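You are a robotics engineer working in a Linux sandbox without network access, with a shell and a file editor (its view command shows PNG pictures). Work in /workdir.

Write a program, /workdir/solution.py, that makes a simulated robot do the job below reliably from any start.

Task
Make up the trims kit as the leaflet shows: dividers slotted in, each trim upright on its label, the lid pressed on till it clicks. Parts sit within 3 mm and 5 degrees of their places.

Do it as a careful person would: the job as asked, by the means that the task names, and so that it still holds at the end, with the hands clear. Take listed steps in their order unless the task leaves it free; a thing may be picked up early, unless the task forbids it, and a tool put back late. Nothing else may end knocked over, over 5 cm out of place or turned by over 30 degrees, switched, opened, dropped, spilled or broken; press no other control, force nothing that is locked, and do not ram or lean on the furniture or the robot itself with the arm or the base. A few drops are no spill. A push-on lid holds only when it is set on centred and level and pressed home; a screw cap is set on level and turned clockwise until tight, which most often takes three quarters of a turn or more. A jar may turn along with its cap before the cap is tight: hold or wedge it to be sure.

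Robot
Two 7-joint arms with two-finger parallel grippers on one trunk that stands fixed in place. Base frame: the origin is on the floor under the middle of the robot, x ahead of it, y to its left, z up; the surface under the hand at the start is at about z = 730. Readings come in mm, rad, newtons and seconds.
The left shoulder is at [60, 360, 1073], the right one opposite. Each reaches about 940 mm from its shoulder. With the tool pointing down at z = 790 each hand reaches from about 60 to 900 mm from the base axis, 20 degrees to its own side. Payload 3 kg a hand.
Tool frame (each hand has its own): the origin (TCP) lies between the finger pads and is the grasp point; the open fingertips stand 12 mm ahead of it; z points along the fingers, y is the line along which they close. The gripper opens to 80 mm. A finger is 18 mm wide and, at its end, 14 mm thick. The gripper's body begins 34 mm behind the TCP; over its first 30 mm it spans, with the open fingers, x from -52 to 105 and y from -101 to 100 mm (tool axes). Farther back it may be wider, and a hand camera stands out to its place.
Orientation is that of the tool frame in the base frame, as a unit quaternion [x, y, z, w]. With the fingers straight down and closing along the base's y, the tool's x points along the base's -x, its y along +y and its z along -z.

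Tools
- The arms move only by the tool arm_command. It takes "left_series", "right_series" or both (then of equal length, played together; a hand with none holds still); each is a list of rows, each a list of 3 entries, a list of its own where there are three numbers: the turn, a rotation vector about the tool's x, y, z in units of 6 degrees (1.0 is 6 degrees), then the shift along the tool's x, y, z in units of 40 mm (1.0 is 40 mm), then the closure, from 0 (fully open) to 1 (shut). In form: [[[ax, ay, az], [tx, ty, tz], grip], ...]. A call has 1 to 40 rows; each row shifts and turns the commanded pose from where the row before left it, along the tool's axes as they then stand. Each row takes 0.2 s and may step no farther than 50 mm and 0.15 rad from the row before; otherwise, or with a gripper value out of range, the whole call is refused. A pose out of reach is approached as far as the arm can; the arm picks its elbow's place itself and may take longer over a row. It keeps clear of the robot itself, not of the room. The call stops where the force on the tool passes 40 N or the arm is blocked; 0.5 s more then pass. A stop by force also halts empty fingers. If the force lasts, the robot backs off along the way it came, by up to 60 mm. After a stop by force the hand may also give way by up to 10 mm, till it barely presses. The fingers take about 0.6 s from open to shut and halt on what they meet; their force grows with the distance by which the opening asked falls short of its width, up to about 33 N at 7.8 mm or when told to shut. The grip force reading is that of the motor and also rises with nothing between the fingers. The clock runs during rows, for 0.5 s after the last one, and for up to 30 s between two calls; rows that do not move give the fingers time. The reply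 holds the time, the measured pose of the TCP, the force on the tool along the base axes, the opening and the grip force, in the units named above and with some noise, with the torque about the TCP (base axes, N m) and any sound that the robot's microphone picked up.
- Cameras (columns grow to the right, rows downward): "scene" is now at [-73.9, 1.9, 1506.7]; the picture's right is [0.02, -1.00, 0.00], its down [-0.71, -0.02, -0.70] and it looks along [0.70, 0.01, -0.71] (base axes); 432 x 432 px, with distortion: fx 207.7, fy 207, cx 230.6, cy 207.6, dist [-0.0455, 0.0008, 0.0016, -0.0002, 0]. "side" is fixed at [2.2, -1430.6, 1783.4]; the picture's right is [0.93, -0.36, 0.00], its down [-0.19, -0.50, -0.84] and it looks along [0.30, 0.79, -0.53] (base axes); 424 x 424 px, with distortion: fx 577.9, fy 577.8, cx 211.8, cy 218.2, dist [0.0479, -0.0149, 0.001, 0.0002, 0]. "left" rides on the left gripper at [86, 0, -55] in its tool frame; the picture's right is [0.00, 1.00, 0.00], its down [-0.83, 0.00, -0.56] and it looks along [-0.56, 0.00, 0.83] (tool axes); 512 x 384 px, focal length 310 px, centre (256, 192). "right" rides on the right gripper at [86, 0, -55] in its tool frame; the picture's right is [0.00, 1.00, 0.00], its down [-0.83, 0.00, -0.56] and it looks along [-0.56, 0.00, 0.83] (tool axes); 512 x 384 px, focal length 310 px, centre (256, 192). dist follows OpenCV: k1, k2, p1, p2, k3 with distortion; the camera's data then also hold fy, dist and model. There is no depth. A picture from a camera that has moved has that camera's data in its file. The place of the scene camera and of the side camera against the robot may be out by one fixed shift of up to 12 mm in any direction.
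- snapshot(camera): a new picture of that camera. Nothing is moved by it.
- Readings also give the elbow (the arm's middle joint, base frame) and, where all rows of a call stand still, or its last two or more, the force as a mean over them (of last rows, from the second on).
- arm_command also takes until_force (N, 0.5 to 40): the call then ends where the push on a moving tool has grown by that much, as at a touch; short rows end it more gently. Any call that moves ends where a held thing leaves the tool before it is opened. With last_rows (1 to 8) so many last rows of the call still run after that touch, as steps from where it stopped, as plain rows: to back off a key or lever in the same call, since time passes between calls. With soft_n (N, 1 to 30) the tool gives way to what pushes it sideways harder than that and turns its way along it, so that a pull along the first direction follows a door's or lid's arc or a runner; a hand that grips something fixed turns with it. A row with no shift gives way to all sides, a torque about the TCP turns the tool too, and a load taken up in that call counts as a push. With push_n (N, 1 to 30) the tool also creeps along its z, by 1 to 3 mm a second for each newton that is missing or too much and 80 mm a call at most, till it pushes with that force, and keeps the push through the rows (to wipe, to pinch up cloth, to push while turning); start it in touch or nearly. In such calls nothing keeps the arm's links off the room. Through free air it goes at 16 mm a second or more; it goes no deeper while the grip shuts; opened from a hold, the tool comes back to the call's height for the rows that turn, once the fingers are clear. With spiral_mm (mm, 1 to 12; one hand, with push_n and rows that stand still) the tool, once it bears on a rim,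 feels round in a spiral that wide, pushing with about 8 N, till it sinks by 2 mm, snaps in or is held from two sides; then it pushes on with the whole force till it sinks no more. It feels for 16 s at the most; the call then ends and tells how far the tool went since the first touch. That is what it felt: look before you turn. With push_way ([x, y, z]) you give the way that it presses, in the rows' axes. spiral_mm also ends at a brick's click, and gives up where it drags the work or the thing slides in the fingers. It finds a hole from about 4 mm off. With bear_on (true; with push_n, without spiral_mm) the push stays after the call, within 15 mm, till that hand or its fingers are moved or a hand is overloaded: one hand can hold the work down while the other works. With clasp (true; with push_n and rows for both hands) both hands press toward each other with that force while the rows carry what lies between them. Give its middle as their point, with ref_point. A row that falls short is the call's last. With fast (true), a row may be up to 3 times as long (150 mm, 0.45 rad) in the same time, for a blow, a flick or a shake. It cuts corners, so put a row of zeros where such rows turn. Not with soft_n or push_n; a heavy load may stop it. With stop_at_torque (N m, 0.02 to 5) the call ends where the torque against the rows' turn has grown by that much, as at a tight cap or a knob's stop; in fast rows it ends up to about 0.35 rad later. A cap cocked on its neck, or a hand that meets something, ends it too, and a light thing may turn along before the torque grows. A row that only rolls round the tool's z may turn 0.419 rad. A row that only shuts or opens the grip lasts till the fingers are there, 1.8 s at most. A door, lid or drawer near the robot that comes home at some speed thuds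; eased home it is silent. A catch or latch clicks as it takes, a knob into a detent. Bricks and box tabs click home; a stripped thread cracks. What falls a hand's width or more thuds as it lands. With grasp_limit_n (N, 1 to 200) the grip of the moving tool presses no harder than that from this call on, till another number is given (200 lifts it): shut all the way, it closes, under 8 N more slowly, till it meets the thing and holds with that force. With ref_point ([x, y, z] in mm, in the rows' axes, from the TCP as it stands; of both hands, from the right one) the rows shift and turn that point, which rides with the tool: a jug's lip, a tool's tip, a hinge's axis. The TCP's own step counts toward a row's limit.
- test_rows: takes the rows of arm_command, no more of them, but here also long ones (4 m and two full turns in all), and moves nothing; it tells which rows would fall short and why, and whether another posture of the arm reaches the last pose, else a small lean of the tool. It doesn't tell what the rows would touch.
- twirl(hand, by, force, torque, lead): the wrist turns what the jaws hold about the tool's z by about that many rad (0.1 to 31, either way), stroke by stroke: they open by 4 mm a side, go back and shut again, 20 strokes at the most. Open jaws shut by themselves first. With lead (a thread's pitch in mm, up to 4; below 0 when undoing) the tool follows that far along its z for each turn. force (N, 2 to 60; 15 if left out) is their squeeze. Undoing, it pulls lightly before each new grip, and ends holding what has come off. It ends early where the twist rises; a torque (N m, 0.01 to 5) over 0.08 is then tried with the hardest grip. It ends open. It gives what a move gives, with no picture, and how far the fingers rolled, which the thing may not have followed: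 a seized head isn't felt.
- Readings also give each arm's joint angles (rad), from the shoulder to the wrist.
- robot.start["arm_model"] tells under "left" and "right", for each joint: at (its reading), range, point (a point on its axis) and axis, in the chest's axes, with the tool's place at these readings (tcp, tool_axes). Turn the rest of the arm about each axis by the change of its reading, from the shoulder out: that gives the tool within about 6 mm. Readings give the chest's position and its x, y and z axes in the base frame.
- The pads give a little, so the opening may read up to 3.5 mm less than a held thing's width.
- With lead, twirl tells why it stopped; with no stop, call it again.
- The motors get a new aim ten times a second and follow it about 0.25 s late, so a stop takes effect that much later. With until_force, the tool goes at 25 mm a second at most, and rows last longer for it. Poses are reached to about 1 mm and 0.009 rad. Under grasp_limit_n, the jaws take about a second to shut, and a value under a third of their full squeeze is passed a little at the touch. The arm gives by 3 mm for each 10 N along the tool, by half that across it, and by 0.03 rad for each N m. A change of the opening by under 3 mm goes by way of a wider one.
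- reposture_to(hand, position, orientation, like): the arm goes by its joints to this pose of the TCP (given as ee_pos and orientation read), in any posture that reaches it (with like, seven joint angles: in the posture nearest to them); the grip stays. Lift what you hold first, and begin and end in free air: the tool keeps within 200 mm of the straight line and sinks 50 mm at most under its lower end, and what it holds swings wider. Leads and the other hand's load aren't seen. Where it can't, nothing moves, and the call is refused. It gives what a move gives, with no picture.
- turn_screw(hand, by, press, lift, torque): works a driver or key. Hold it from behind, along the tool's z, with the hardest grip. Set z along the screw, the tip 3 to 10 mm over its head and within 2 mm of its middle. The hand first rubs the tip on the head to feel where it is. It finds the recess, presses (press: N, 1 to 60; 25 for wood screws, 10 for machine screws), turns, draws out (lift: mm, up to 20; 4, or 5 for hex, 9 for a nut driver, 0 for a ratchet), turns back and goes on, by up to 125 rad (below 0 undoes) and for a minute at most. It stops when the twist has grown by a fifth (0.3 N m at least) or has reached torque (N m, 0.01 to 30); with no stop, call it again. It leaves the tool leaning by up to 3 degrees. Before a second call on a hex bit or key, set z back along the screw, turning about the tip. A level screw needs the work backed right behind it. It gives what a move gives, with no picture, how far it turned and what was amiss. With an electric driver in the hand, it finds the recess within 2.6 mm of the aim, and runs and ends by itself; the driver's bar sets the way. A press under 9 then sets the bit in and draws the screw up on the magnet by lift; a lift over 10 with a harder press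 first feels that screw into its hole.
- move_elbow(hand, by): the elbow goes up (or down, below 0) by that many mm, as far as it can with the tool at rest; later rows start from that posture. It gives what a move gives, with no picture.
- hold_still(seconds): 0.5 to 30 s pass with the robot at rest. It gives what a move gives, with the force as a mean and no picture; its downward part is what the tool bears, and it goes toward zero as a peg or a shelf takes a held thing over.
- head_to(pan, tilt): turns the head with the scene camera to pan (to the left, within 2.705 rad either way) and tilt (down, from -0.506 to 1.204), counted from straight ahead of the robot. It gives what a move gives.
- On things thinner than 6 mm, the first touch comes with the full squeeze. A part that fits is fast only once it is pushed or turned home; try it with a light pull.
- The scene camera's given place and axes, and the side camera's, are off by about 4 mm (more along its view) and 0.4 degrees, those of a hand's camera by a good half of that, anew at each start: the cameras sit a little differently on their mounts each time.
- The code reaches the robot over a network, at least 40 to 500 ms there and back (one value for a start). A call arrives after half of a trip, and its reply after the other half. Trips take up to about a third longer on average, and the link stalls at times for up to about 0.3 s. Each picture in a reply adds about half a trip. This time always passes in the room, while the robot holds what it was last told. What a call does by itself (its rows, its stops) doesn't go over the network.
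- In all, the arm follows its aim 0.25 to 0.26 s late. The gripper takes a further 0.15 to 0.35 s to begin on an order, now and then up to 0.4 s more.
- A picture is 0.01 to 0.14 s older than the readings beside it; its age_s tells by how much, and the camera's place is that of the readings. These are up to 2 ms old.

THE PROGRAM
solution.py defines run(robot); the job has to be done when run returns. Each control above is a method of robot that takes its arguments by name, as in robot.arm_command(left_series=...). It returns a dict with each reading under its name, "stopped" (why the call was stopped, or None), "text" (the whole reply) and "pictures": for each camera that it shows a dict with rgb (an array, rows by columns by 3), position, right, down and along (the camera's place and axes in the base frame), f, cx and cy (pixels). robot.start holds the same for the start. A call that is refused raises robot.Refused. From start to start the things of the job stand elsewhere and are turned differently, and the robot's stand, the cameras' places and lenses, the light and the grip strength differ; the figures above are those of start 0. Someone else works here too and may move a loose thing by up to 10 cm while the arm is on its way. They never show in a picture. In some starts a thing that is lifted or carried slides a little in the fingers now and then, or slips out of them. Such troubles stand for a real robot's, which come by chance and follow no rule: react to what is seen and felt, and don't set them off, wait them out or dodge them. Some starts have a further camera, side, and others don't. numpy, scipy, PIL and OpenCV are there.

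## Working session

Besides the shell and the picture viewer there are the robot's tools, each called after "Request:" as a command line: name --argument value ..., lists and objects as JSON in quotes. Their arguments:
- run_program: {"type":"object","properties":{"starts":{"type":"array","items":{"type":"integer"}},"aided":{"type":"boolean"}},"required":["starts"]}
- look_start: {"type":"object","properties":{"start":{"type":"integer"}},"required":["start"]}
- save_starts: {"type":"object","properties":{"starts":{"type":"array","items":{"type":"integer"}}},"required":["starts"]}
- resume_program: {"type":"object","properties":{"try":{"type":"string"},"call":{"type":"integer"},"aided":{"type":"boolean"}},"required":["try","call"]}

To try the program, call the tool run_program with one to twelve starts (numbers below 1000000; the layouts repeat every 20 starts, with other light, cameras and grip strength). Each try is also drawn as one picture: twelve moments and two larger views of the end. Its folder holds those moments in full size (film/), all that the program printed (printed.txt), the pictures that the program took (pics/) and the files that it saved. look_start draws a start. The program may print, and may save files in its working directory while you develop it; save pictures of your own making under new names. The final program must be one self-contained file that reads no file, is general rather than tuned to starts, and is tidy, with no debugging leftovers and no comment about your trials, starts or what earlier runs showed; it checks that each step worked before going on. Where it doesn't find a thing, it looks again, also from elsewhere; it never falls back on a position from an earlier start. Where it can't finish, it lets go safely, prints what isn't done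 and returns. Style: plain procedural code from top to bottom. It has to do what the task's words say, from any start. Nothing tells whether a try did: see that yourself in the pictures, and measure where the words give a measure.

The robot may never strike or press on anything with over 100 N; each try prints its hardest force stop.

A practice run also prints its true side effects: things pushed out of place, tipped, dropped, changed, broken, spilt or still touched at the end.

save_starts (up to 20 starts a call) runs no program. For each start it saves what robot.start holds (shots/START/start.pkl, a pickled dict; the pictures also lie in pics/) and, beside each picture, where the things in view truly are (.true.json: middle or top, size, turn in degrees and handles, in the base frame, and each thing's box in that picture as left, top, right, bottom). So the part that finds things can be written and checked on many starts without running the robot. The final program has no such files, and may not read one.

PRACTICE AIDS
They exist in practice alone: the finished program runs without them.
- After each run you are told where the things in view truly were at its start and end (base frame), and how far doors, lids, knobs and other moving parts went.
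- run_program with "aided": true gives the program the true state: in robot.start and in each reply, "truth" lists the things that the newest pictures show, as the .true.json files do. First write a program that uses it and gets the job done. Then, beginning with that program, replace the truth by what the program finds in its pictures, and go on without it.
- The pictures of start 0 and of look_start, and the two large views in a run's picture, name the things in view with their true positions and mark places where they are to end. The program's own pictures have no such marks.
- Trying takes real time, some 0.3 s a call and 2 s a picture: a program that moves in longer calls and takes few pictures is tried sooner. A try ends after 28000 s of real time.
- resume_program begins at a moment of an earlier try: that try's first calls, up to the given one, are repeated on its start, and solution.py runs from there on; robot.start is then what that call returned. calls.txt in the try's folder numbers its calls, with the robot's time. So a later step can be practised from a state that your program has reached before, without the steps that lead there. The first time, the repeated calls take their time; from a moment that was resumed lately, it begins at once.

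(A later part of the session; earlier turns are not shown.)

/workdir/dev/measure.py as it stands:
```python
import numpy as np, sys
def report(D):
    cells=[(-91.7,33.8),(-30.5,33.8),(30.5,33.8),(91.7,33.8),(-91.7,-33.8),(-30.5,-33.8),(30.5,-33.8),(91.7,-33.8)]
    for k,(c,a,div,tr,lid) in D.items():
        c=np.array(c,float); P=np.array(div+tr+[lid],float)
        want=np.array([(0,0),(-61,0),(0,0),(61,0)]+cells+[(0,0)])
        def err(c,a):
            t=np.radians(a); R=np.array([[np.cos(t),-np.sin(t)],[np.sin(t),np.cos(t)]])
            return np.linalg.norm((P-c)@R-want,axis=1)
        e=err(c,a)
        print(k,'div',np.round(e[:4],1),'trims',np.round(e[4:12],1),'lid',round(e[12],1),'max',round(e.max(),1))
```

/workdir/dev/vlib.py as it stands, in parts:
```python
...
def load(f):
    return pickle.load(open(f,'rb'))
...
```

Request:
run_program --starts '[220,221,222,223,224,225,226,227,228,229]'

```text
start 220: the program ran to its end; ended at 642 s after 367 calls; force stops 0; side effects: none; picture: runs/055_start220/film.png
truly, at the start (base frame, mm): trims case middle [682.0, 23.0, 756.0], turned -103.0 degrees; long divider middle [558.0, -305.0, 758.0], turned -90.0 degrees; short divider middle [591.0, -245.0, 758.0], turned -90.0 degrees; short divider middle [621.0, -365.0, 758.0], turned -90.0 degrees; short divider middle [651.0, -245.0, 758.0], turned -90.0 degrees; small white spool middle [692.0, 528.0, 749.0], turned -12.0 degrees; small red spool middle [424.0, 357.0, 749.0], turned 51.0 degrees; small blue spool middle [527.0, 153.0, 749.0], turned -122.0 degrees; needle tube middle [796.0, 424.0, 757.0], turned -8.0 degrees; elastic roll middle [588.0, 302.0, 753.0], turned 144.0 degrees; size label roll middle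 [611.0, 240.0, 753.0], turned -127.0 degrees; orange button pot middle [457.0, 45.0, 748.0], turned -124.0 degrees; press stud tin middle [465.0, 183.0, 744.0], turned -36.0 degrees; trims case lid middle [751.0, -305.0, 752.0], turned -90.0 degrees; small pink spool middle [578.0, 359.0, 757.0], turned -90.0 degrees; trims kit parts board middle [683.0, -305.0, 740.0], turned -90.0 degrees
truly, at the end (base frame, mm): trims case middle [633.0, -12.0, 756.0], turned -105.0 degrees; long divider middle [634.0, -11.0, 756.0], turned -104.0 degrees; short divider middle [649.0, 48.0, 756.0], turned -14.0 degrees; short divider middle [634.0, -11.0, 756.0], turned -15.0 degrees; short divider middle [618.0, -71.0, 756.0], turned -15.0 degrees; small white spool middle [688.0, 68.0, 755.0], turned -47.0 degrees; small red spool middle [673.0, 10.0, 755.0], turned 31.0 degrees; small blue spool middle [658.0, -49.0, 755.0], turned -127.0 degrees; needle tube middle [643.0, -107.0, 755.0], turned -43.0 degrees; elastic roll middle [624.0, 85.0, 751.0], turned 138.0 degrees; size label roll middle [608.0, 27.0, 751.0], turned -133.0 degrees; orange button pot middle [593.0, -33.0, 754.0], turned -115.0 degrees; press stud tin middle [578.0, -92.0, 750.0], turned -41.0 degrees; trims case lid middle [633.0, -12.0, 789.0], turned -104.0 degrees; small pink spool middle [578.0, 359.0, 757.0], turned -90.0 degrees; purple button pot middle [653.0, 427.0, 756.0], turned -90.0 degrees
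The kit is made up and the lid has clicked on.

start 221: the program ran to its end; ended at 707 s after 413 calls; force stops 0; side effects: none; picture: runs/055_start221/film.png
truly, at the start (base frame, mm): trims case middle [678.0, -40.0, 756.0], turned -90.0 degrees; long divider middle [608.0, -355.0, 758.0], turned -90.0 degrees; short divider middle [641.0, -295.0, 758.0], turned -90.0 degrees; short divider middle [671.0, -415.0, 758.0], turned -90.0 degrees; short divider middle [701.0, -295.0, 758.0], turned -90.0 degrees; small white spool middle [477.0, -11.0, 749.0], turned 143.0 degrees; small red spool middle [900.0, 219.0, 744.0], turned 96.0 degrees; small blue spool middle [455.0, 289.0, 749.0], turned -62.0 degrees; needle tube middle [813.0, -42.0, 749.0], turned 152.0 degrees; elastic roll middle [729.0, 438.0, 745.0], turned -57.0 degrees; size label roll middle [793.0, 96.0, 745.0], turned 112.0 degrees; orange button pot middle [690.0, 196.0, 756.0], turned 93.0 degrees; press stud tin middle [549.0, -106.0, 744.0], turned 76.0 degrees; trims case lid middle [801.0, -355.0, 752.0], turned -90.0 degrees; small pink spool middle [609.0, 284.0, 757.0], turned -87.0 degrees; purple button pot middle [681.0, 355.0, 756.0], turned -87.0 degrees
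truly, at the end (base frame, mm): trims case middle [649.0, -22.0, 756.0], turned -90.0 degrees; long divider middle [649.0, -22.0, 756.0], turned -90.0 degrees; short divider middle [648.0, 39.0, 756.0], turned 0.0 degrees; short divider middle [649.0, -22.0, 756.0], turned 0.0 degrees; short divider middle [650.0, -83.0, 756.0], turned -180.0 degrees; small white spool middle [682.0, 71.0, 755.0], turned 168.0 degrees; small red spool middle [682.0, 9.0, 755.0], turned 145.0 degrees; small blue spool middle [683.0, -53.0, 755.0], turned -103.0 degrees; needle tube middle [684.0, -114.0, 755.0], turned 113.0 degrees; elastic roll middle [614.0, 69.0, 751.0], turned -63.0 degrees; size label roll middle [614.0, 8.0, 751.0], turned 122.0 degrees; orange button pot middle [616.0, -53.0, 754.0], turned 103.0 degrees; press stud tin middle [617.0, -114.0, 750.0], turned 25.0 degrees; trims case lid middle [649.0, -22.0, 789.0], turned -90.0 degrees; small pink spool middle [609.0, 284.0, 757.0], turned -87.0 degrees; purple button pot middle [681.0, 355.0, 756.0], turned -87.0 degrees
The kit is made up and the lid has clicked on.

start 222: the program ran to its end; ended at 776 s after 470 calls; force stops 0; side effects: none; picture: runs/055_start222/film.png
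truly, at the start (base frame, mm): trims case middle [693.0, -205.0, 756.0], turned 22.0 degrees; long divider middle [608.0, -505.0, 758.0], turned -90.0 degrees; short divider middle [641.0, -445.0, 758.0], turned -90.0 degrees; short divider middle [671.0, -565.0, 758.0], turned -90.0 degrees; short divider middle [701.0, -445.0, 758.0], turned -90.0 degrees; small white spool middle [824.0, 95.0, 757.0], turned -92.0 degrees; small red spool middle [568.0, -51.0, 749.0], turned 7.0 degrees; small blue spool middle [866.0, 171.0, 757.0], turned -63.0 degrees; needle tube middle [557.0, 31.0, 741.0], turned -91.0 degrees; elastic roll middle [472.0, 51.0, 745.0], turned 22.0 degrees; size label roll middle [782.0, -4.0, 753.0], turned -179.0 degrees; orange button pot middle [760.0, 190.0, 756.0], turned 170.0 degrees; press stud tin middle [508.0, -115.0, 744.0], turned 104.0 degrees; trims case lid middle [879.0, -567.0, 752.0], turned -6.0 degrees; small pink spool middle [628.0, 159.0, 757.0], turned -90.0 degrees; trims kit parts board middle [733.0, 125.0, 734.0], turned -90.0 degrees
truly, at the end (base frame, mm): trims case middle [688.0, -202.0, 756.0], turned 22.0 degrees; long divider middle [687.0, -202.0, 756.0], turned -158.0 degrees; short divider middle [630.0, -225.0, 756.0], turned -68.0 degrees; short divider middle [687.0, -202.0, 756.0], turned -68.0 degrees; short divider middle [744.0, -180.0, 756.0], turned -67.0 degrees; small white spool middle [591.0, -206.0, 755.0], turned -134.0 degrees; small red spool middle [647.0, -184.0, 755.0], turned -6.0 degrees; small blue spool middle [703.0, -160.0, 755.0], turned -45.0 degrees; needle tube middle [760.0, -137.0, 755.0], turned 170.0 degrees; elastic roll middle [615.0, -268.0, 751.0], turned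 -7.0 degrees; size label roll middle [671.0, -245.0, 751.0], turned 123.0 degrees; orange button pot middle [729.0, -221.0, 754.0], turned 142.0 degrees; press stud tin middle [785.0, -201.0, 750.0], turned 105.0 degrees; trims case lid middle [688.0, -202.0, 789.0], turned 22.0 degrees; trims kit parts board middle [733.0, -505.0, 740.0], turned -90.0 degrees
The kit is made up and the lid has clicked on.

start 223: the program ran to its end; ended at 842 s after 485 calls; force stops 0; side effects: none; picture: runs/055_start223/film.png
truly, at the start (base frame, mm): trims case middle [711.0, -88.0, 756.0], turned -174.0 degrees; long divider middle [608.0, -355.0, 758.0], turned -90.0 degrees; short divider middle [641.0, -295.0, 758.0], turned -90.0 degrees; short divider middle [671.0, -415.0, 758.0], turned -90.0 degrees; short divider middle [701.0, -295.0, 758.0], turned -90.0 degrees; small white spool middle [821.0, 293.0, 757.0], turned -7.0 degrees; small red spool middle [440.0, 339.0, 749.0], turned -109.0 degrees; small blue spool middle [804.0, 77.0, 749.0], turned -90.0 degrees; needle tube middle [768.0, 182.0, 757.0], turned 168.0 degrees; elastic roll middle [897.0, 250.0, 745.0], turned -47.0 degrees; size label roll middle [618.0, 461.0, 745.0], turned 63.0 degrees; orange button pot middle [495.0, 172.0, 748.0], turned -166.0 degrees; press stud tin middle [563.0, 94.0, 744.0], turned 115.0 degrees; trims case lid middle [801.0, -355.0, 752.0], turned -90.0 degrees; small pink spool middle [628.0, 309.0, 757.0], turned -90.0 degrees; purple button pot middle [703.0, 377.0, 756.0], turned -90.0 degrees
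truly, at the end (base frame, mm): trims case middle [679.0, -114.0, 756.0], turned -173.0 degrees; long divider middle [679.0, -115.0, 756.0], turned -173.0 degrees; short divider middle [739.0, -107.0, 756.0], turned -83.0 degrees; short divider middle [679.0, -115.0, 756.0], turned -83.0 degrees; short divider middle [618.0, -123.0, 756.0], turned -82.0 degrees; small white spool middle [772.0, -136.0, 755.0], turned -51.0 degrees; small red spool middle [714.0, -143.0, 755.0], turned -152.0 degrees; small blue spool middle [653.0, -151.0, 755.0], turned -62.0 degrees; needle tube middle [592.0, -160.0, 755.0], turned 95.0 degrees; elastic roll middle [765.0, -69.0, 751.0], turned -106.0 degrees; size label roll middle [705.0, -77.0, 751.0], turned 60.0 degrees; orange button pot middle [645.0, -84.0, 754.0], turned 150.0 degrees; press stud tin middle [583.0, -92.0, 750.0], turned 86.0 degrees; trims case lid middle [679.0, -114.0, 789.0], turned -173.0 degrees; small pink spool middle [628.0, 309.0, 757.0], turned -90.0 degrees; purple button pot middle [703.0, 377.0, 756.0], turned -90.0 degrees
the short divider caught on the case; trying again
The kit is made up and the lid has clicked on.

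start 224: the program ran to its end; ended at 727 s after 436 calls; force stops 0; side effects: none; picture: runs/055_start224/film.png
truly, at the start (base frame, mm): trims case middle [481.0, -253.0, 756.0], turned 4.0 degrees; long divider middle [558.0, -505.0, 758.0], turned -90.0 degrees; short divider middle [591.0, -445.0, 758.0], turned -90.0 degrees; short divider middle [621.0, -565.0, 758.0], turned -90.0 degrees; short divider middle [651.0, -445.0, 758.0], turned -90.0 degrees; small white spool middle [746.0, 14.0, 757.0], turned -90.0 degrees; small red spool middle [788.0, 18.0, 757.0], turned -179.0 degrees; small blue spool middle [725.0, 188.0, 757.0], turned -105.0 degrees; needle tube middle [653.0, 46.0, 757.0], turned -11.0 degrees; elastic roll middle [493.0, -108.0, 745.0], turned 132.0 degrees; size label roll middle [464.0, 33.0, 745.0], turned -121.0 degrees; orange button pot middle [481.0, 165.0, 748.0], turned 110.0 degrees; press stud tin middle [507.0, 300.0, 744.0], turned 132.0 degrees; trims case lid middle [751.0, -505.0, 752.0], turned -90.0 degrees; small pink spool middle [578.0, 159.0, 757.0], turned -90.0 degrees; purple button pot middle [653.0, 227.0, 756.0], turned -90.0 degrees
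truly, at the end (base frame, mm): trims case middle [478.0, -255.0, 756.0], turned 5.0 degrees; long divider middle [478.0, -255.0, 756.0], turned -175.0 degrees; short divider middle [417.0, -260.0, 756.0], turned -85.0 degrees; short divider middle [478.0, -255.0, 756.0], turned -85.0 degrees; short divider middle [539.0, -250.0, 756.0], turned -85.0 degrees; small white spool middle [383.0, -229.0, 755.0], turned -150.0 degrees; small red spool middle [445.0, -225.0, 755.0], turned 165.0 degrees; small blue spool middle [506.0, -219.0, 755.0], turned 179.0 degrees; needle tube middle [567.0, -214.0, 755.0], turned -57.0 degrees; elastic roll middle [389.0, -297.0, 751.0], turned 101.0 degrees; size label roll middle [451.0, -291.0, 751.0], turned -168.0 degrees; orange button pot middle [512.0, -286.0, 754.0], turned 63.0 degrees; press stud tin middle [572.0, -281.0, 750.0], turned 57.0 degrees; trims case lid middle [478.0, -255.0, 789.0], turned -175.0 degrees; trims kit parts board middle [683.0, -505.0, 740.0], turned -90.0 degrees; purple button pot middle [653.0, 227.0, 756.0], turned -90.0 degrees
the blue spool slipped out of the fingers; trying again
the white spool slipped out of the fingers; trying again
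The kit is made up and the lid has clicked on.

start 225: the program ran to its end; ended at 737 s after 455 calls; force stops 0; side effects: none; picture: runs/055_start225/film.png
truly, at the start (base frame, mm): trims case middle [727.0, -210.0, 756.0], turned -90.0 degrees; long divider middle [658.0, -505.0, 758.0], turned -90.0 degrees; short divider middle [691.0, -445.0, 758.0], turned -90.0 degrees; short divider middle [721.0, -565.0, 758.0], turned -90.0 degrees; short divider middle [751.0, -445.0, 758.0], turned -90.0 degrees; small white spool middle [869.0, -146.0, 749.0], turned -54.0 degrees; small red spool middle [491.0, 48.0, 749.0], turned 89.0 degrees; small blue spool middle [800.0, 106.0, 757.0], turned -8.0 degrees; needle tube middle [615.0, -217.0, 749.0], turned 122.0 degrees; elastic roll middle [850.0, -210.0, 745.0], turned -42.0 degrees; size label roll middle [587.0, 185.0, 745.0], turned 82.0 degrees; orange button pot middle [661.0, -24.0, 752.0], turned -26.0 degrees; press stud tin middle [675.0, 334.0, 744.0], turned -87.0 degrees; trims case lid middle [851.0, -505.0, 752.0], turned -90.0 degrees; small pink spool middle [678.0, 159.0, 757.0], turned -90.0 degrees; trims kit parts board middle [783.0, -505.0, 740.0], turned -90.0 degrees
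truly, at the end (base frame, mm): trims case middle [720.0, -213.0, 756.0], turned -90.0 degrees; long divider middle [720.0, -213.0, 756.0], turned -90.0 degrees; short divider middle [720.0, -153.0, 756.0], turned -180.0 degrees; short divider middle [720.0, -213.0, 756.0], turned -180.0 degrees; short divider middle [721.0, -274.0, 756.0], turned -180.0 degrees; small white spool middle [753.0, -121.0, 755.0], turned -94.0 degrees; small red spool middle [754.0, -182.0, 755.0], turned 65.0 degrees; small blue spool middle [753.0, -242.0, 755.0], turned -27.0 degrees; needle tube middle [753.0, -304.0, 755.0], turned 157.0 degrees; elastic roll middle [686.0, -122.0, 751.0], turned -82.0 degrees; size label roll middle [687.0, -182.0, 751.0], turned 42.0 degrees; orange button pot middle [687.0, -243.0, 754.0], turned -21.0 degrees; press stud tin middle [686.0, -305.0, 750.0], turned -126.0 degrees; trims case lid middle [720.0, -213.0, 789.0], turned -90.0 degrees; trims kit parts board middle [783.0, -505.0, 740.0], turned -90.0 degrees
The kit is made up and the lid has clicked on.

start 226: the program ran to its end; ended at 822 s after 403 calls; force stops 0; side effects: none; picture: runs/055_start226/film.png
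truly, at the start (base frame, mm): trims case middle [428.0, -88.0, 756.0], turned -10.0 degrees; long divider middle [558.0, -405.0, 758.0], turned -90.0 degrees; short divider middle [591.0, -345.0, 758.0], turned -90.0 degrees; short divider middle [621.0, -465.0, 758.0], turned -90.0 degrees; short divider middle [651.0, -345.0, 758.0], turned -90.0 degrees; small white spool middle [450.0, 228.0, 749.0], turned 79.0 degrees; small red spool middle [601.0, 422.0, 749.0], turned 109.0 degrees; small blue spool middle [421.0, 124.0, 749.0], turned 103.0 degrees; needle tube middle [481.0, 33.0, 749.0], turned 2.0 degrees; elastic roll middle [526.0, 285.0, 750.0], turned -20.0 degrees; size label roll middle [821.0, 195.0, 753.0], turned -67.0 degrees; orange button pot middle [733.0, 375.0, 752.0], turned 86.0 degrees; press stud tin middle [764.0, 104.0, 752.0], turned 135.0 degrees; trims case lid middle [817.0, -437.0, 752.0], turned -20.0 degrees; small pink spool middle [578.0, 259.0, 757.0], turned -90.0 degrees; purple button pot middle [653.0, 327.0, 756.0], turned -90.0 degrees
truly, at the end (base frame, mm): trims case middle [426.0, -91.0, 756.0], turned -10.0 degrees; long divider middle [426.0, -91.0, 756.0], turned -10.0 degrees; short divider middle [366.0, -80.0, 756.0], turned -100.0 degrees; short divider middle [426.0, -91.0, 756.0], turned -100.0 degrees; short divider middle [486.0, -102.0, 756.0], turned -100.0 degrees; small white spool middle [341.0, -42.0, 755.0], turned 89.0 degrees; small red spool middle [402.0, -53.0, 755.0], turned 89.0 degrees; small blue spool middle [461.0, -62.0, 755.0], turned 41.0 degrees; needle tube middle [523.0, -74.0, 755.0], turned -59.0 degrees; elastic roll middle [331.0, -107.0, 751.0], turned 14.0 degrees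; size label roll middle [390.0, -119.0, 751.0], turned -174.0 degrees; orange button pot middle [449.0, -130.0, 754.0], turned 23.0 degrees; press stud tin middle [510.0, -140.0, 750.0], turned 145.0 degrees; trims case lid middle [426.0, -91.0, 789.0], turned -10.0 degrees; trims kit parts board middle [683.0, -405.0, 740.0], turned -90.0 degrees; purple button pot middle [653.0, 327.0, 756.0], turned -90.0 degrees
The kit is made up and the lid has clicked on.

start 227: the program ran to its end; ended at 672 s after 393 calls; force stops 0; side effects: none; picture: runs/055_start227/film.png
truly, at the start (base frame, mm): trims case middle [643.0, -93.0, 756.0], turned -82.0 degrees; long divider middle [558.0, -405.0, 758.0], turned -90.0 degrees; short divider middle [591.0, -345.0, 758.0], turned -90.0 degrees; short divider middle [621.0, -465.0, 758.0], turned -90.0 degrees; short divider middle [651.0, -345.0, 758.0], turned -90.0 degrees; small white spool middle [564.0, 47.0, 744.0], turned 7.0 degrees; small red spool middle [489.0, 393.0, 749.0], turned -19.0 degrees; small blue spool middle [741.0, 134.0, 757.0], turned -171.0 degrees; needle tube middle [501.0, -95.0, 749.0], turned -67.0 degrees; elastic roll middle [552.0, 182.0, 753.0], turned 102.0 degrees; size label roll middle [444.0, -194.0, 745.0], turned 40.0 degrees; orange button pot middle [431.0, 125.0, 748.0], turned 1.0 degrees; press stud tin middle [623.0, 258.0, 752.0], turned -94.0 degrees; trims case lid middle [751.0, -405.0, 752.0], turned -90.0 degrees; small pink spool middle [578.0, 259.0, 757.0], turned -90.0 degrees; purple button pot middle [653.0, 327.0, 756.0], turned -90.0 degrees
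truly, at the end (base frame, mm): trims case middle [639.0, -96.0, 756.0], turned -83.0 degrees; long divider middle [640.0, -96.0, 756.0], turned -83.0 degrees; short divider middle [632.0, -36.0, 756.0], turned -173.0 degrees; short divider middle [639.0, -96.0, 756.0], turned 7.0 degrees; short divider middle [647.0, -157.0, 756.0], turned -173.0 degrees; small white spool middle [662.0, -1.0, 755.0], turned 137.0 degrees; small red spool middle [669.0, -63.0, 755.0], turned -17.0 degrees; small blue spool middle [676.0, -122.0, 755.0], turned -154.0 degrees; needle tube middle [684.0, -182.0, 755.0], turned -85.0 degrees; elastic roll middle [595.0, -9.0, 751.0], turned 54.0 degrees; size label roll middle [603.0, -69.0, 751.0], turned 21.0 degrees; orange button pot middle [609.0, -131.0, 754.0], turned -46.0 degrees; press stud tin middle [616.0, -191.0, 750.0], turned -107.0 degrees; trims case lid middle [639.0, -96.0, 789.0], turned -83.0 degrees; purple button pot middle [653.0, 327.0, 756.0], turned -90.0 degrees; trims kit parts board middle [683.0, -405.0, 740.0], turned -90.0 degrees
the short divider caught on the case; trying again
The kit is made up and the lid has clicked on.

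start 228: the program ran to its end; ended at 696 s after 429 calls; force stops 0; side effects: none; picture: runs/055_start228/film.png
truly, at the start (base frame, mm): trims case middle [638.0, -134.0, 756.0], turned -94.0 degrees; long divider middle [558.0, -455.0, 758.0], turned -90.0 degrees; short divider middle [591.0, -395.0, 758.0], turned -90.0 degrees; short divider middle [621.0, -515.0, 758.0], turned -90.0 degrees; short divider middle [651.0, -395.0, 758.0], turned -90.0 degrees; small white spool middle [450.0, -36.0, 749.0], turned -66.0 degrees; small red spool middle [548.0, 128.0, 757.0], turned 157.0 degrees; small blue spool middle [749.0, 116.0, 757.0], turned -76.0 degrees; needle tube middle [737.0, 355.0, 749.0], turned -150.0 degrees; elastic roll middle [428.0, 327.0, 745.0], turned 52.0 degrees; size label roll middle [785.0, -196.0, 745.0], turned -34.0 degrees; orange button pot middle [771.0, 178.0, 756.0], turned 65.0 degrees; press stud tin middle [479.0, -127.0, 744.0], turned -55.0 degrees; trims case lid middle [751.0, -455.0, 752.0], turned -90.0 degrees; purple button pot middle [637.0, 273.0, 756.0], turned -90.0 degrees; small pink spool middle [562.0, 206.0, 757.0], turned -90.0 degrees
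truly, at the end (base frame, mm): trims case middle [635.0, -138.0, 756.0], turned -94.0 degrees; long divider middle [635.0, -138.0, 756.0], turned -94.0 degrees; short divider middle [639.0, -77.0, 756.0], turned -4.0 degrees; short divider middle [635.0, -139.0, 756.0], turned -4.0 degrees; short divider middle [631.0, -199.0, 756.0], turned 176.0 degrees; small white spool middle [674.0, -50.0, 755.0], turned -95.0 degrees; small red spool middle [670.0, -110.0, 755.0], turned 114.0 degrees; small blue spool middle [667.0, -171.0, 755.0], turned -149.0 degrees; needle tube middle [663.0, -231.0, 755.0], turned 152.0 degrees; elastic roll middle [607.0, -44.0, 751.0], turned 43.0 degrees; size label roll middle [603.0, -105.0, 751.0], turned -18.0 degrees; orange button pot middle [599.0, -166.0, 754.0], turned 70.0 degrees; press stud tin middle [594.0, -229.0, 750.0], turned -83.0 degrees; trims case lid middle [635.0, -138.0, 789.0], turned -94.0 degrees; trims kit parts board middle [683.0, -455.0, 740.0], turned -90.0 degrees; purple button pot middle [637.0, 273.0, 756.0], turned -90.0 degrees
The kit is made up and the lid has clicked on.

start 229: the program ran to its end; ended at 697 s after 391 calls; force stops 0; side effects: none; picture: runs/055_start229/film.png
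truly, at the start (base frame, mm): trims case middle [604.0, 42.0, 756.0], turned 166.0 degrees; long divider middle [608.0, -255.0, 758.0], turned -90.0 degrees; short divider middle [641.0, -195.0, 758.0], turned -90.0 degrees; short divider middle [671.0, -315.0, 758.0], turned -90.0 degrees; short divider middle [701.0, -195.0, 758.0], turned -90.0 degrees; small white spool middle [519.0, 183.0, 749.0], turned -47.0 degrees; small red spool middle [734.0, 176.0, 749.0], turned 164.0 degrees; small blue spool middle [771.0, 247.0, 757.0], turned -146.0 degrees; needle tube middle [828.0, 333.0, 757.0], turned -12.0 degrees; elastic roll middle [674.0, 431.0, 753.0], turned -179.0 degrees; size label roll middle [792.0, 467.0, 753.0], turned 64.0 degrees; orange button pot middle [488.0, 557.0, 748.0], turned 85.0 degrees; press stud tin middle [591.0, 209.0, 744.0], turned -54.0 degrees; trims case lid middle [855.0, -305.0, 750.0], turned 83.0 degrees; trims kit parts board middle [733.0, -255.0, 740.0], turned -90.0 degrees; small pink spool middle [628.0, 409.0, 757.0], turned -90.0 degrees
truly, at the end (base frame, mm): trims case middle [599.0, 38.0, 756.0], turned 166.0 degrees; long divider middle [598.0, 38.0, 756.0], turned -14.0 degrees; short divider middle [658.0, 23.0, 756.0], turned -104.0 degrees; short divider middle [599.0, 38.0, 756.0], turned -104.0 degrees; short divider middle [540.0, 53.0, 756.0], turned -104.0 degrees; small white spool middle [680.0, -16.0, 755.0], turned -41.0 degrees; small red spool middle [621.0, -2.0, 755.0], turned 171.0 degrees; small blue spool middle [561.0, 13.0, 755.0], turned -140.0 degrees; needle tube middle [503.0, 28.0, 755.0], turned -21.0 degrees; elastic roll middle [697.0, 49.0, 751.0], turned 111.0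 degrees; size label roll middle [636.0, 62.0, 751.0], turned 45.0 degrees; orange button pot middle [578.0, 78.0, 754.0], turned 61.0 degrees; press stud tin middle [518.0, 94.0, 750.0], turned -48.0 degrees; trims case lid middle [599.0, 38.0, 789.0], turned 166.0 degrees; small pink spool middle [628.0, 409.0, 757.0], turned -90.0 degrees; blue jersey middle [492.0, -740.0, 752.0]
the fingers did not close on the size label roll; trying again
The kit is made up and the lid has clicked on.
```

```bash
cd /workdir && cat > /tmp/m55.py <<'EOF'
import sys, numpy as np; sys.path.insert(0,'/workdir/dev')
from measure import report
D={
220:((633,-12),-105,[(634,-11),(649,48),(634,-11),(618,-71)],[(688,68),(673,10),(658,-49),(643,-107),(624,85),(608,27),(593,-33),(578,-92)],(633,-12)),
221:((649,-22),-90,[(649,-22),(648,39),(649,-22),(650,-83)],[(682,71),(682,9),(683,-53),(684,-114),(614,69),(614,8),(616,-53),(617,-114)],(649,-22)),
222:((688,-202),22,[(687,-202),(630,-225),(687,-202),(744,-180)],[(591,-206),(647,-184),(703,-160),(760,-137),(615,-268),(671,-245),(729,-221),(785,-201)],(688,-202)),
223:((679,-114),-173,[(679,-115),(739,-107),(679,-115),(618,-123)],[(772,-136),(714,-143),(653,-151),(592,-160),(765,-69),(705,-77),(645,-84),(583,-92)],(679,-114)),
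224:((478,-255),5,[(478,-255),(417,-260),(478,-255),(539,-250)],[(383,-229),(445,-225),(506,-219),(567,-214),(389,-297),(451,-291),(512,-286),(572,-281)],(478,-255)),
225:((720,-213),-90,[(720,-213),(720,-153),(720,-213),(721,-274)],[(753,-121),(754,-182),(753,-242),(753,-304),(686,-122),(687,-182),(687,-243),(686,-305)],(720,-213)),
226:((426,-91),-10,[(426,-91),(366,-80),(426,-91),(486,-102)],[(341,-42),(402,-53),(461,-62),(523,-74),(331,-107),(390,-119),(449,-130),(510,-140)],(426,-91)),
227:((639,-96),-83,[(640,-96),(632,-36),(639,-96),(647,-157)],[(662,-1),(669,-63),(676,-122),(684,-182),(595,-9),(603,-69),(609,-131),(616,-191)],(639,-96)),
228:((635,-138),-94,[(635,-138),(639,-77),(635,-139),(631,-199)],[(674,-50),(670,-110),(667,-171),(663,-231),(607,-44),(603,-105),(599,-166),(594,-229)],(635,-138)),
229:((599,38),166,[(598,38),(658,23),(599,38),(540,53)],[(680,-16),(621,-2),(561,13),(503,28),(697,49),(636,62),(578,78),(518,94)],(599,38)),
}
report(D)
EOF
python3 /tmp/m55.py; ls runs/055_start224/pics/*.png | tail -6; python3 - <<'EOF'
import glob,cv2,numpy as np,json
ims=[]
for s in range(220,230):
    fs=sorted(glob.glob(f'/workdir/runs/055_start{s}/pics/*.png'))
    best=max(fs[-9:],key=lambda f: json.load(open(f[:-3]+'json'))['position'][2])
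    im=cv2.resize(cv2.imread(best),(400,300),interpolation=cv2.INTER_AREA); cv2.putText(im,str(s),(4,16),0,0.55,(0,255,255),1); ims.append(im)
while len(ims)%4: ims.append(ims[0]*0)
cv2.imwrite('/workdir/v/end55.png',np.vstack([np.hstack(ims[i:i+4]) for i in range(0,len(ims),4)]))
EOF
grep -n "CELL_X\b\|CELL_Y\b" solution.py | head -3
```

```text
220 div [1.4 1.1 1.4 0.8] trims [1.4 1.4 1.2 2.6 0.3 0.8 0.6 1.4] lid 0.0 max 2.6
221 div [0. 1. 0. 1.] trims [1.5 0.9 0.5 1.2 1.4 1.3 0.9 1.8] lid 0.0 max 1.8
222 div [1.  1.4 1.  1. ] trims [1.2 1.9 1.  0.8 0.7 1.4 0.9 2.1] lid 0.0 max 2.1
223 div [1.  0.7 1.  1.6] trims [2.2 1.  0.3 1.3 0.9 0.3 0.4 0.9] lid 0.0 max 2.2
224 div [0.  0.4 0.  0.4] trims [0.8 1.1 0.7 0.9 0.7 0.5 0.7 0.4] lid 0.0 max 1.1
225 div [0. 1. 0. 1.] trims [0.9 0.5 1.7 1.1 0.7 0.9 0.9 0.4] lid 0.0 max 1.7
226 div [0.  0.4 0.  0.4] trims [0.6 0.6 1.4 0.9 1.8 0.1 1.2 0.5] lid 0.0 max 1.8
227 div [1.  0.7 0.  0.7] trims [0.6 1.4 0.3 0.9 0.7 1.5 0.6 0.6] lid 0.0 max 1.5
228 div [0.  0.3 1.  0.3] trims [1.6 0.8 0.5 1.1 0.7 0.5 0.2 2.1] lid 0.0 max 2.1
229 div [1.  0.3 0.  0.3] trims [1.  0.6 0.5 1.3 0.9 1.6 0.5 1. ] lid 0.0 max 1.6
runs/055_start224/pics/445_right.png
runs/055_start224/pics/452_right.png
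runs/055_start224/pics/455_right.png
runs/055_start224/pics/458_right.png
runs/055_start224/pics/462_right.png
runs/055_start224/pics/472_right.png
356:CELL_X, CELL_Y = (-91.7, -30.5, 30.5, 91.7), 33.8
1338:            and all(any(reaches(hand, x, y, spare) for hand in HANDS) for x in CELL_X for y in (-CELL_Y, CELL_Y)))
1656:    return in_case(job, CELL_X[trim.cell[0]], CELL_Y * trim.cell[1], z)
```

View /workdir/v/end55.png

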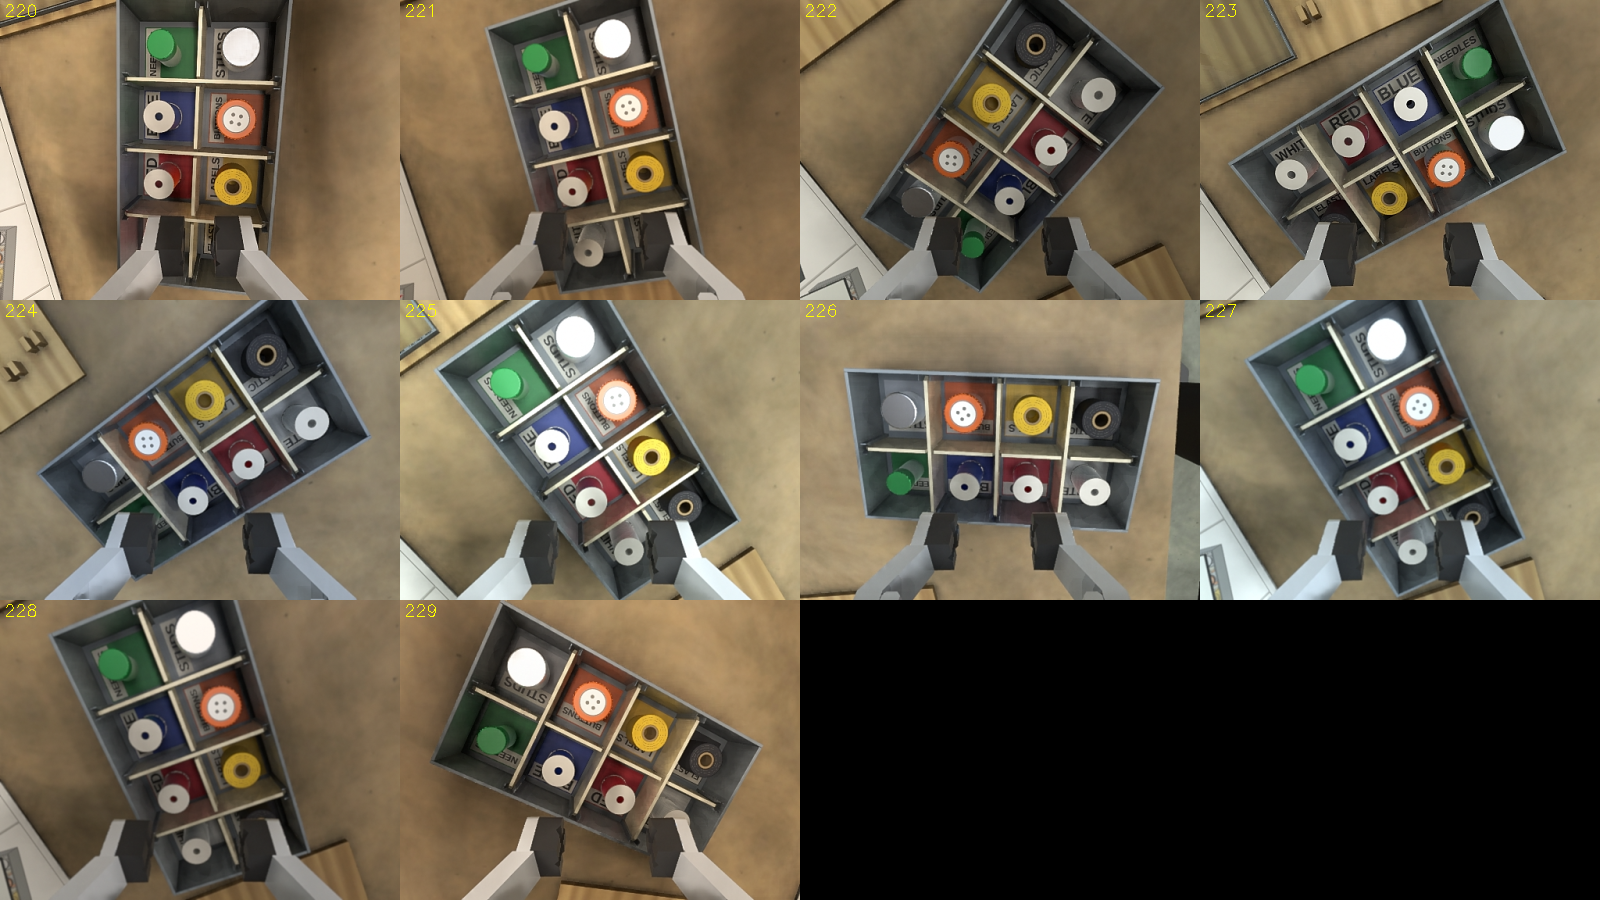

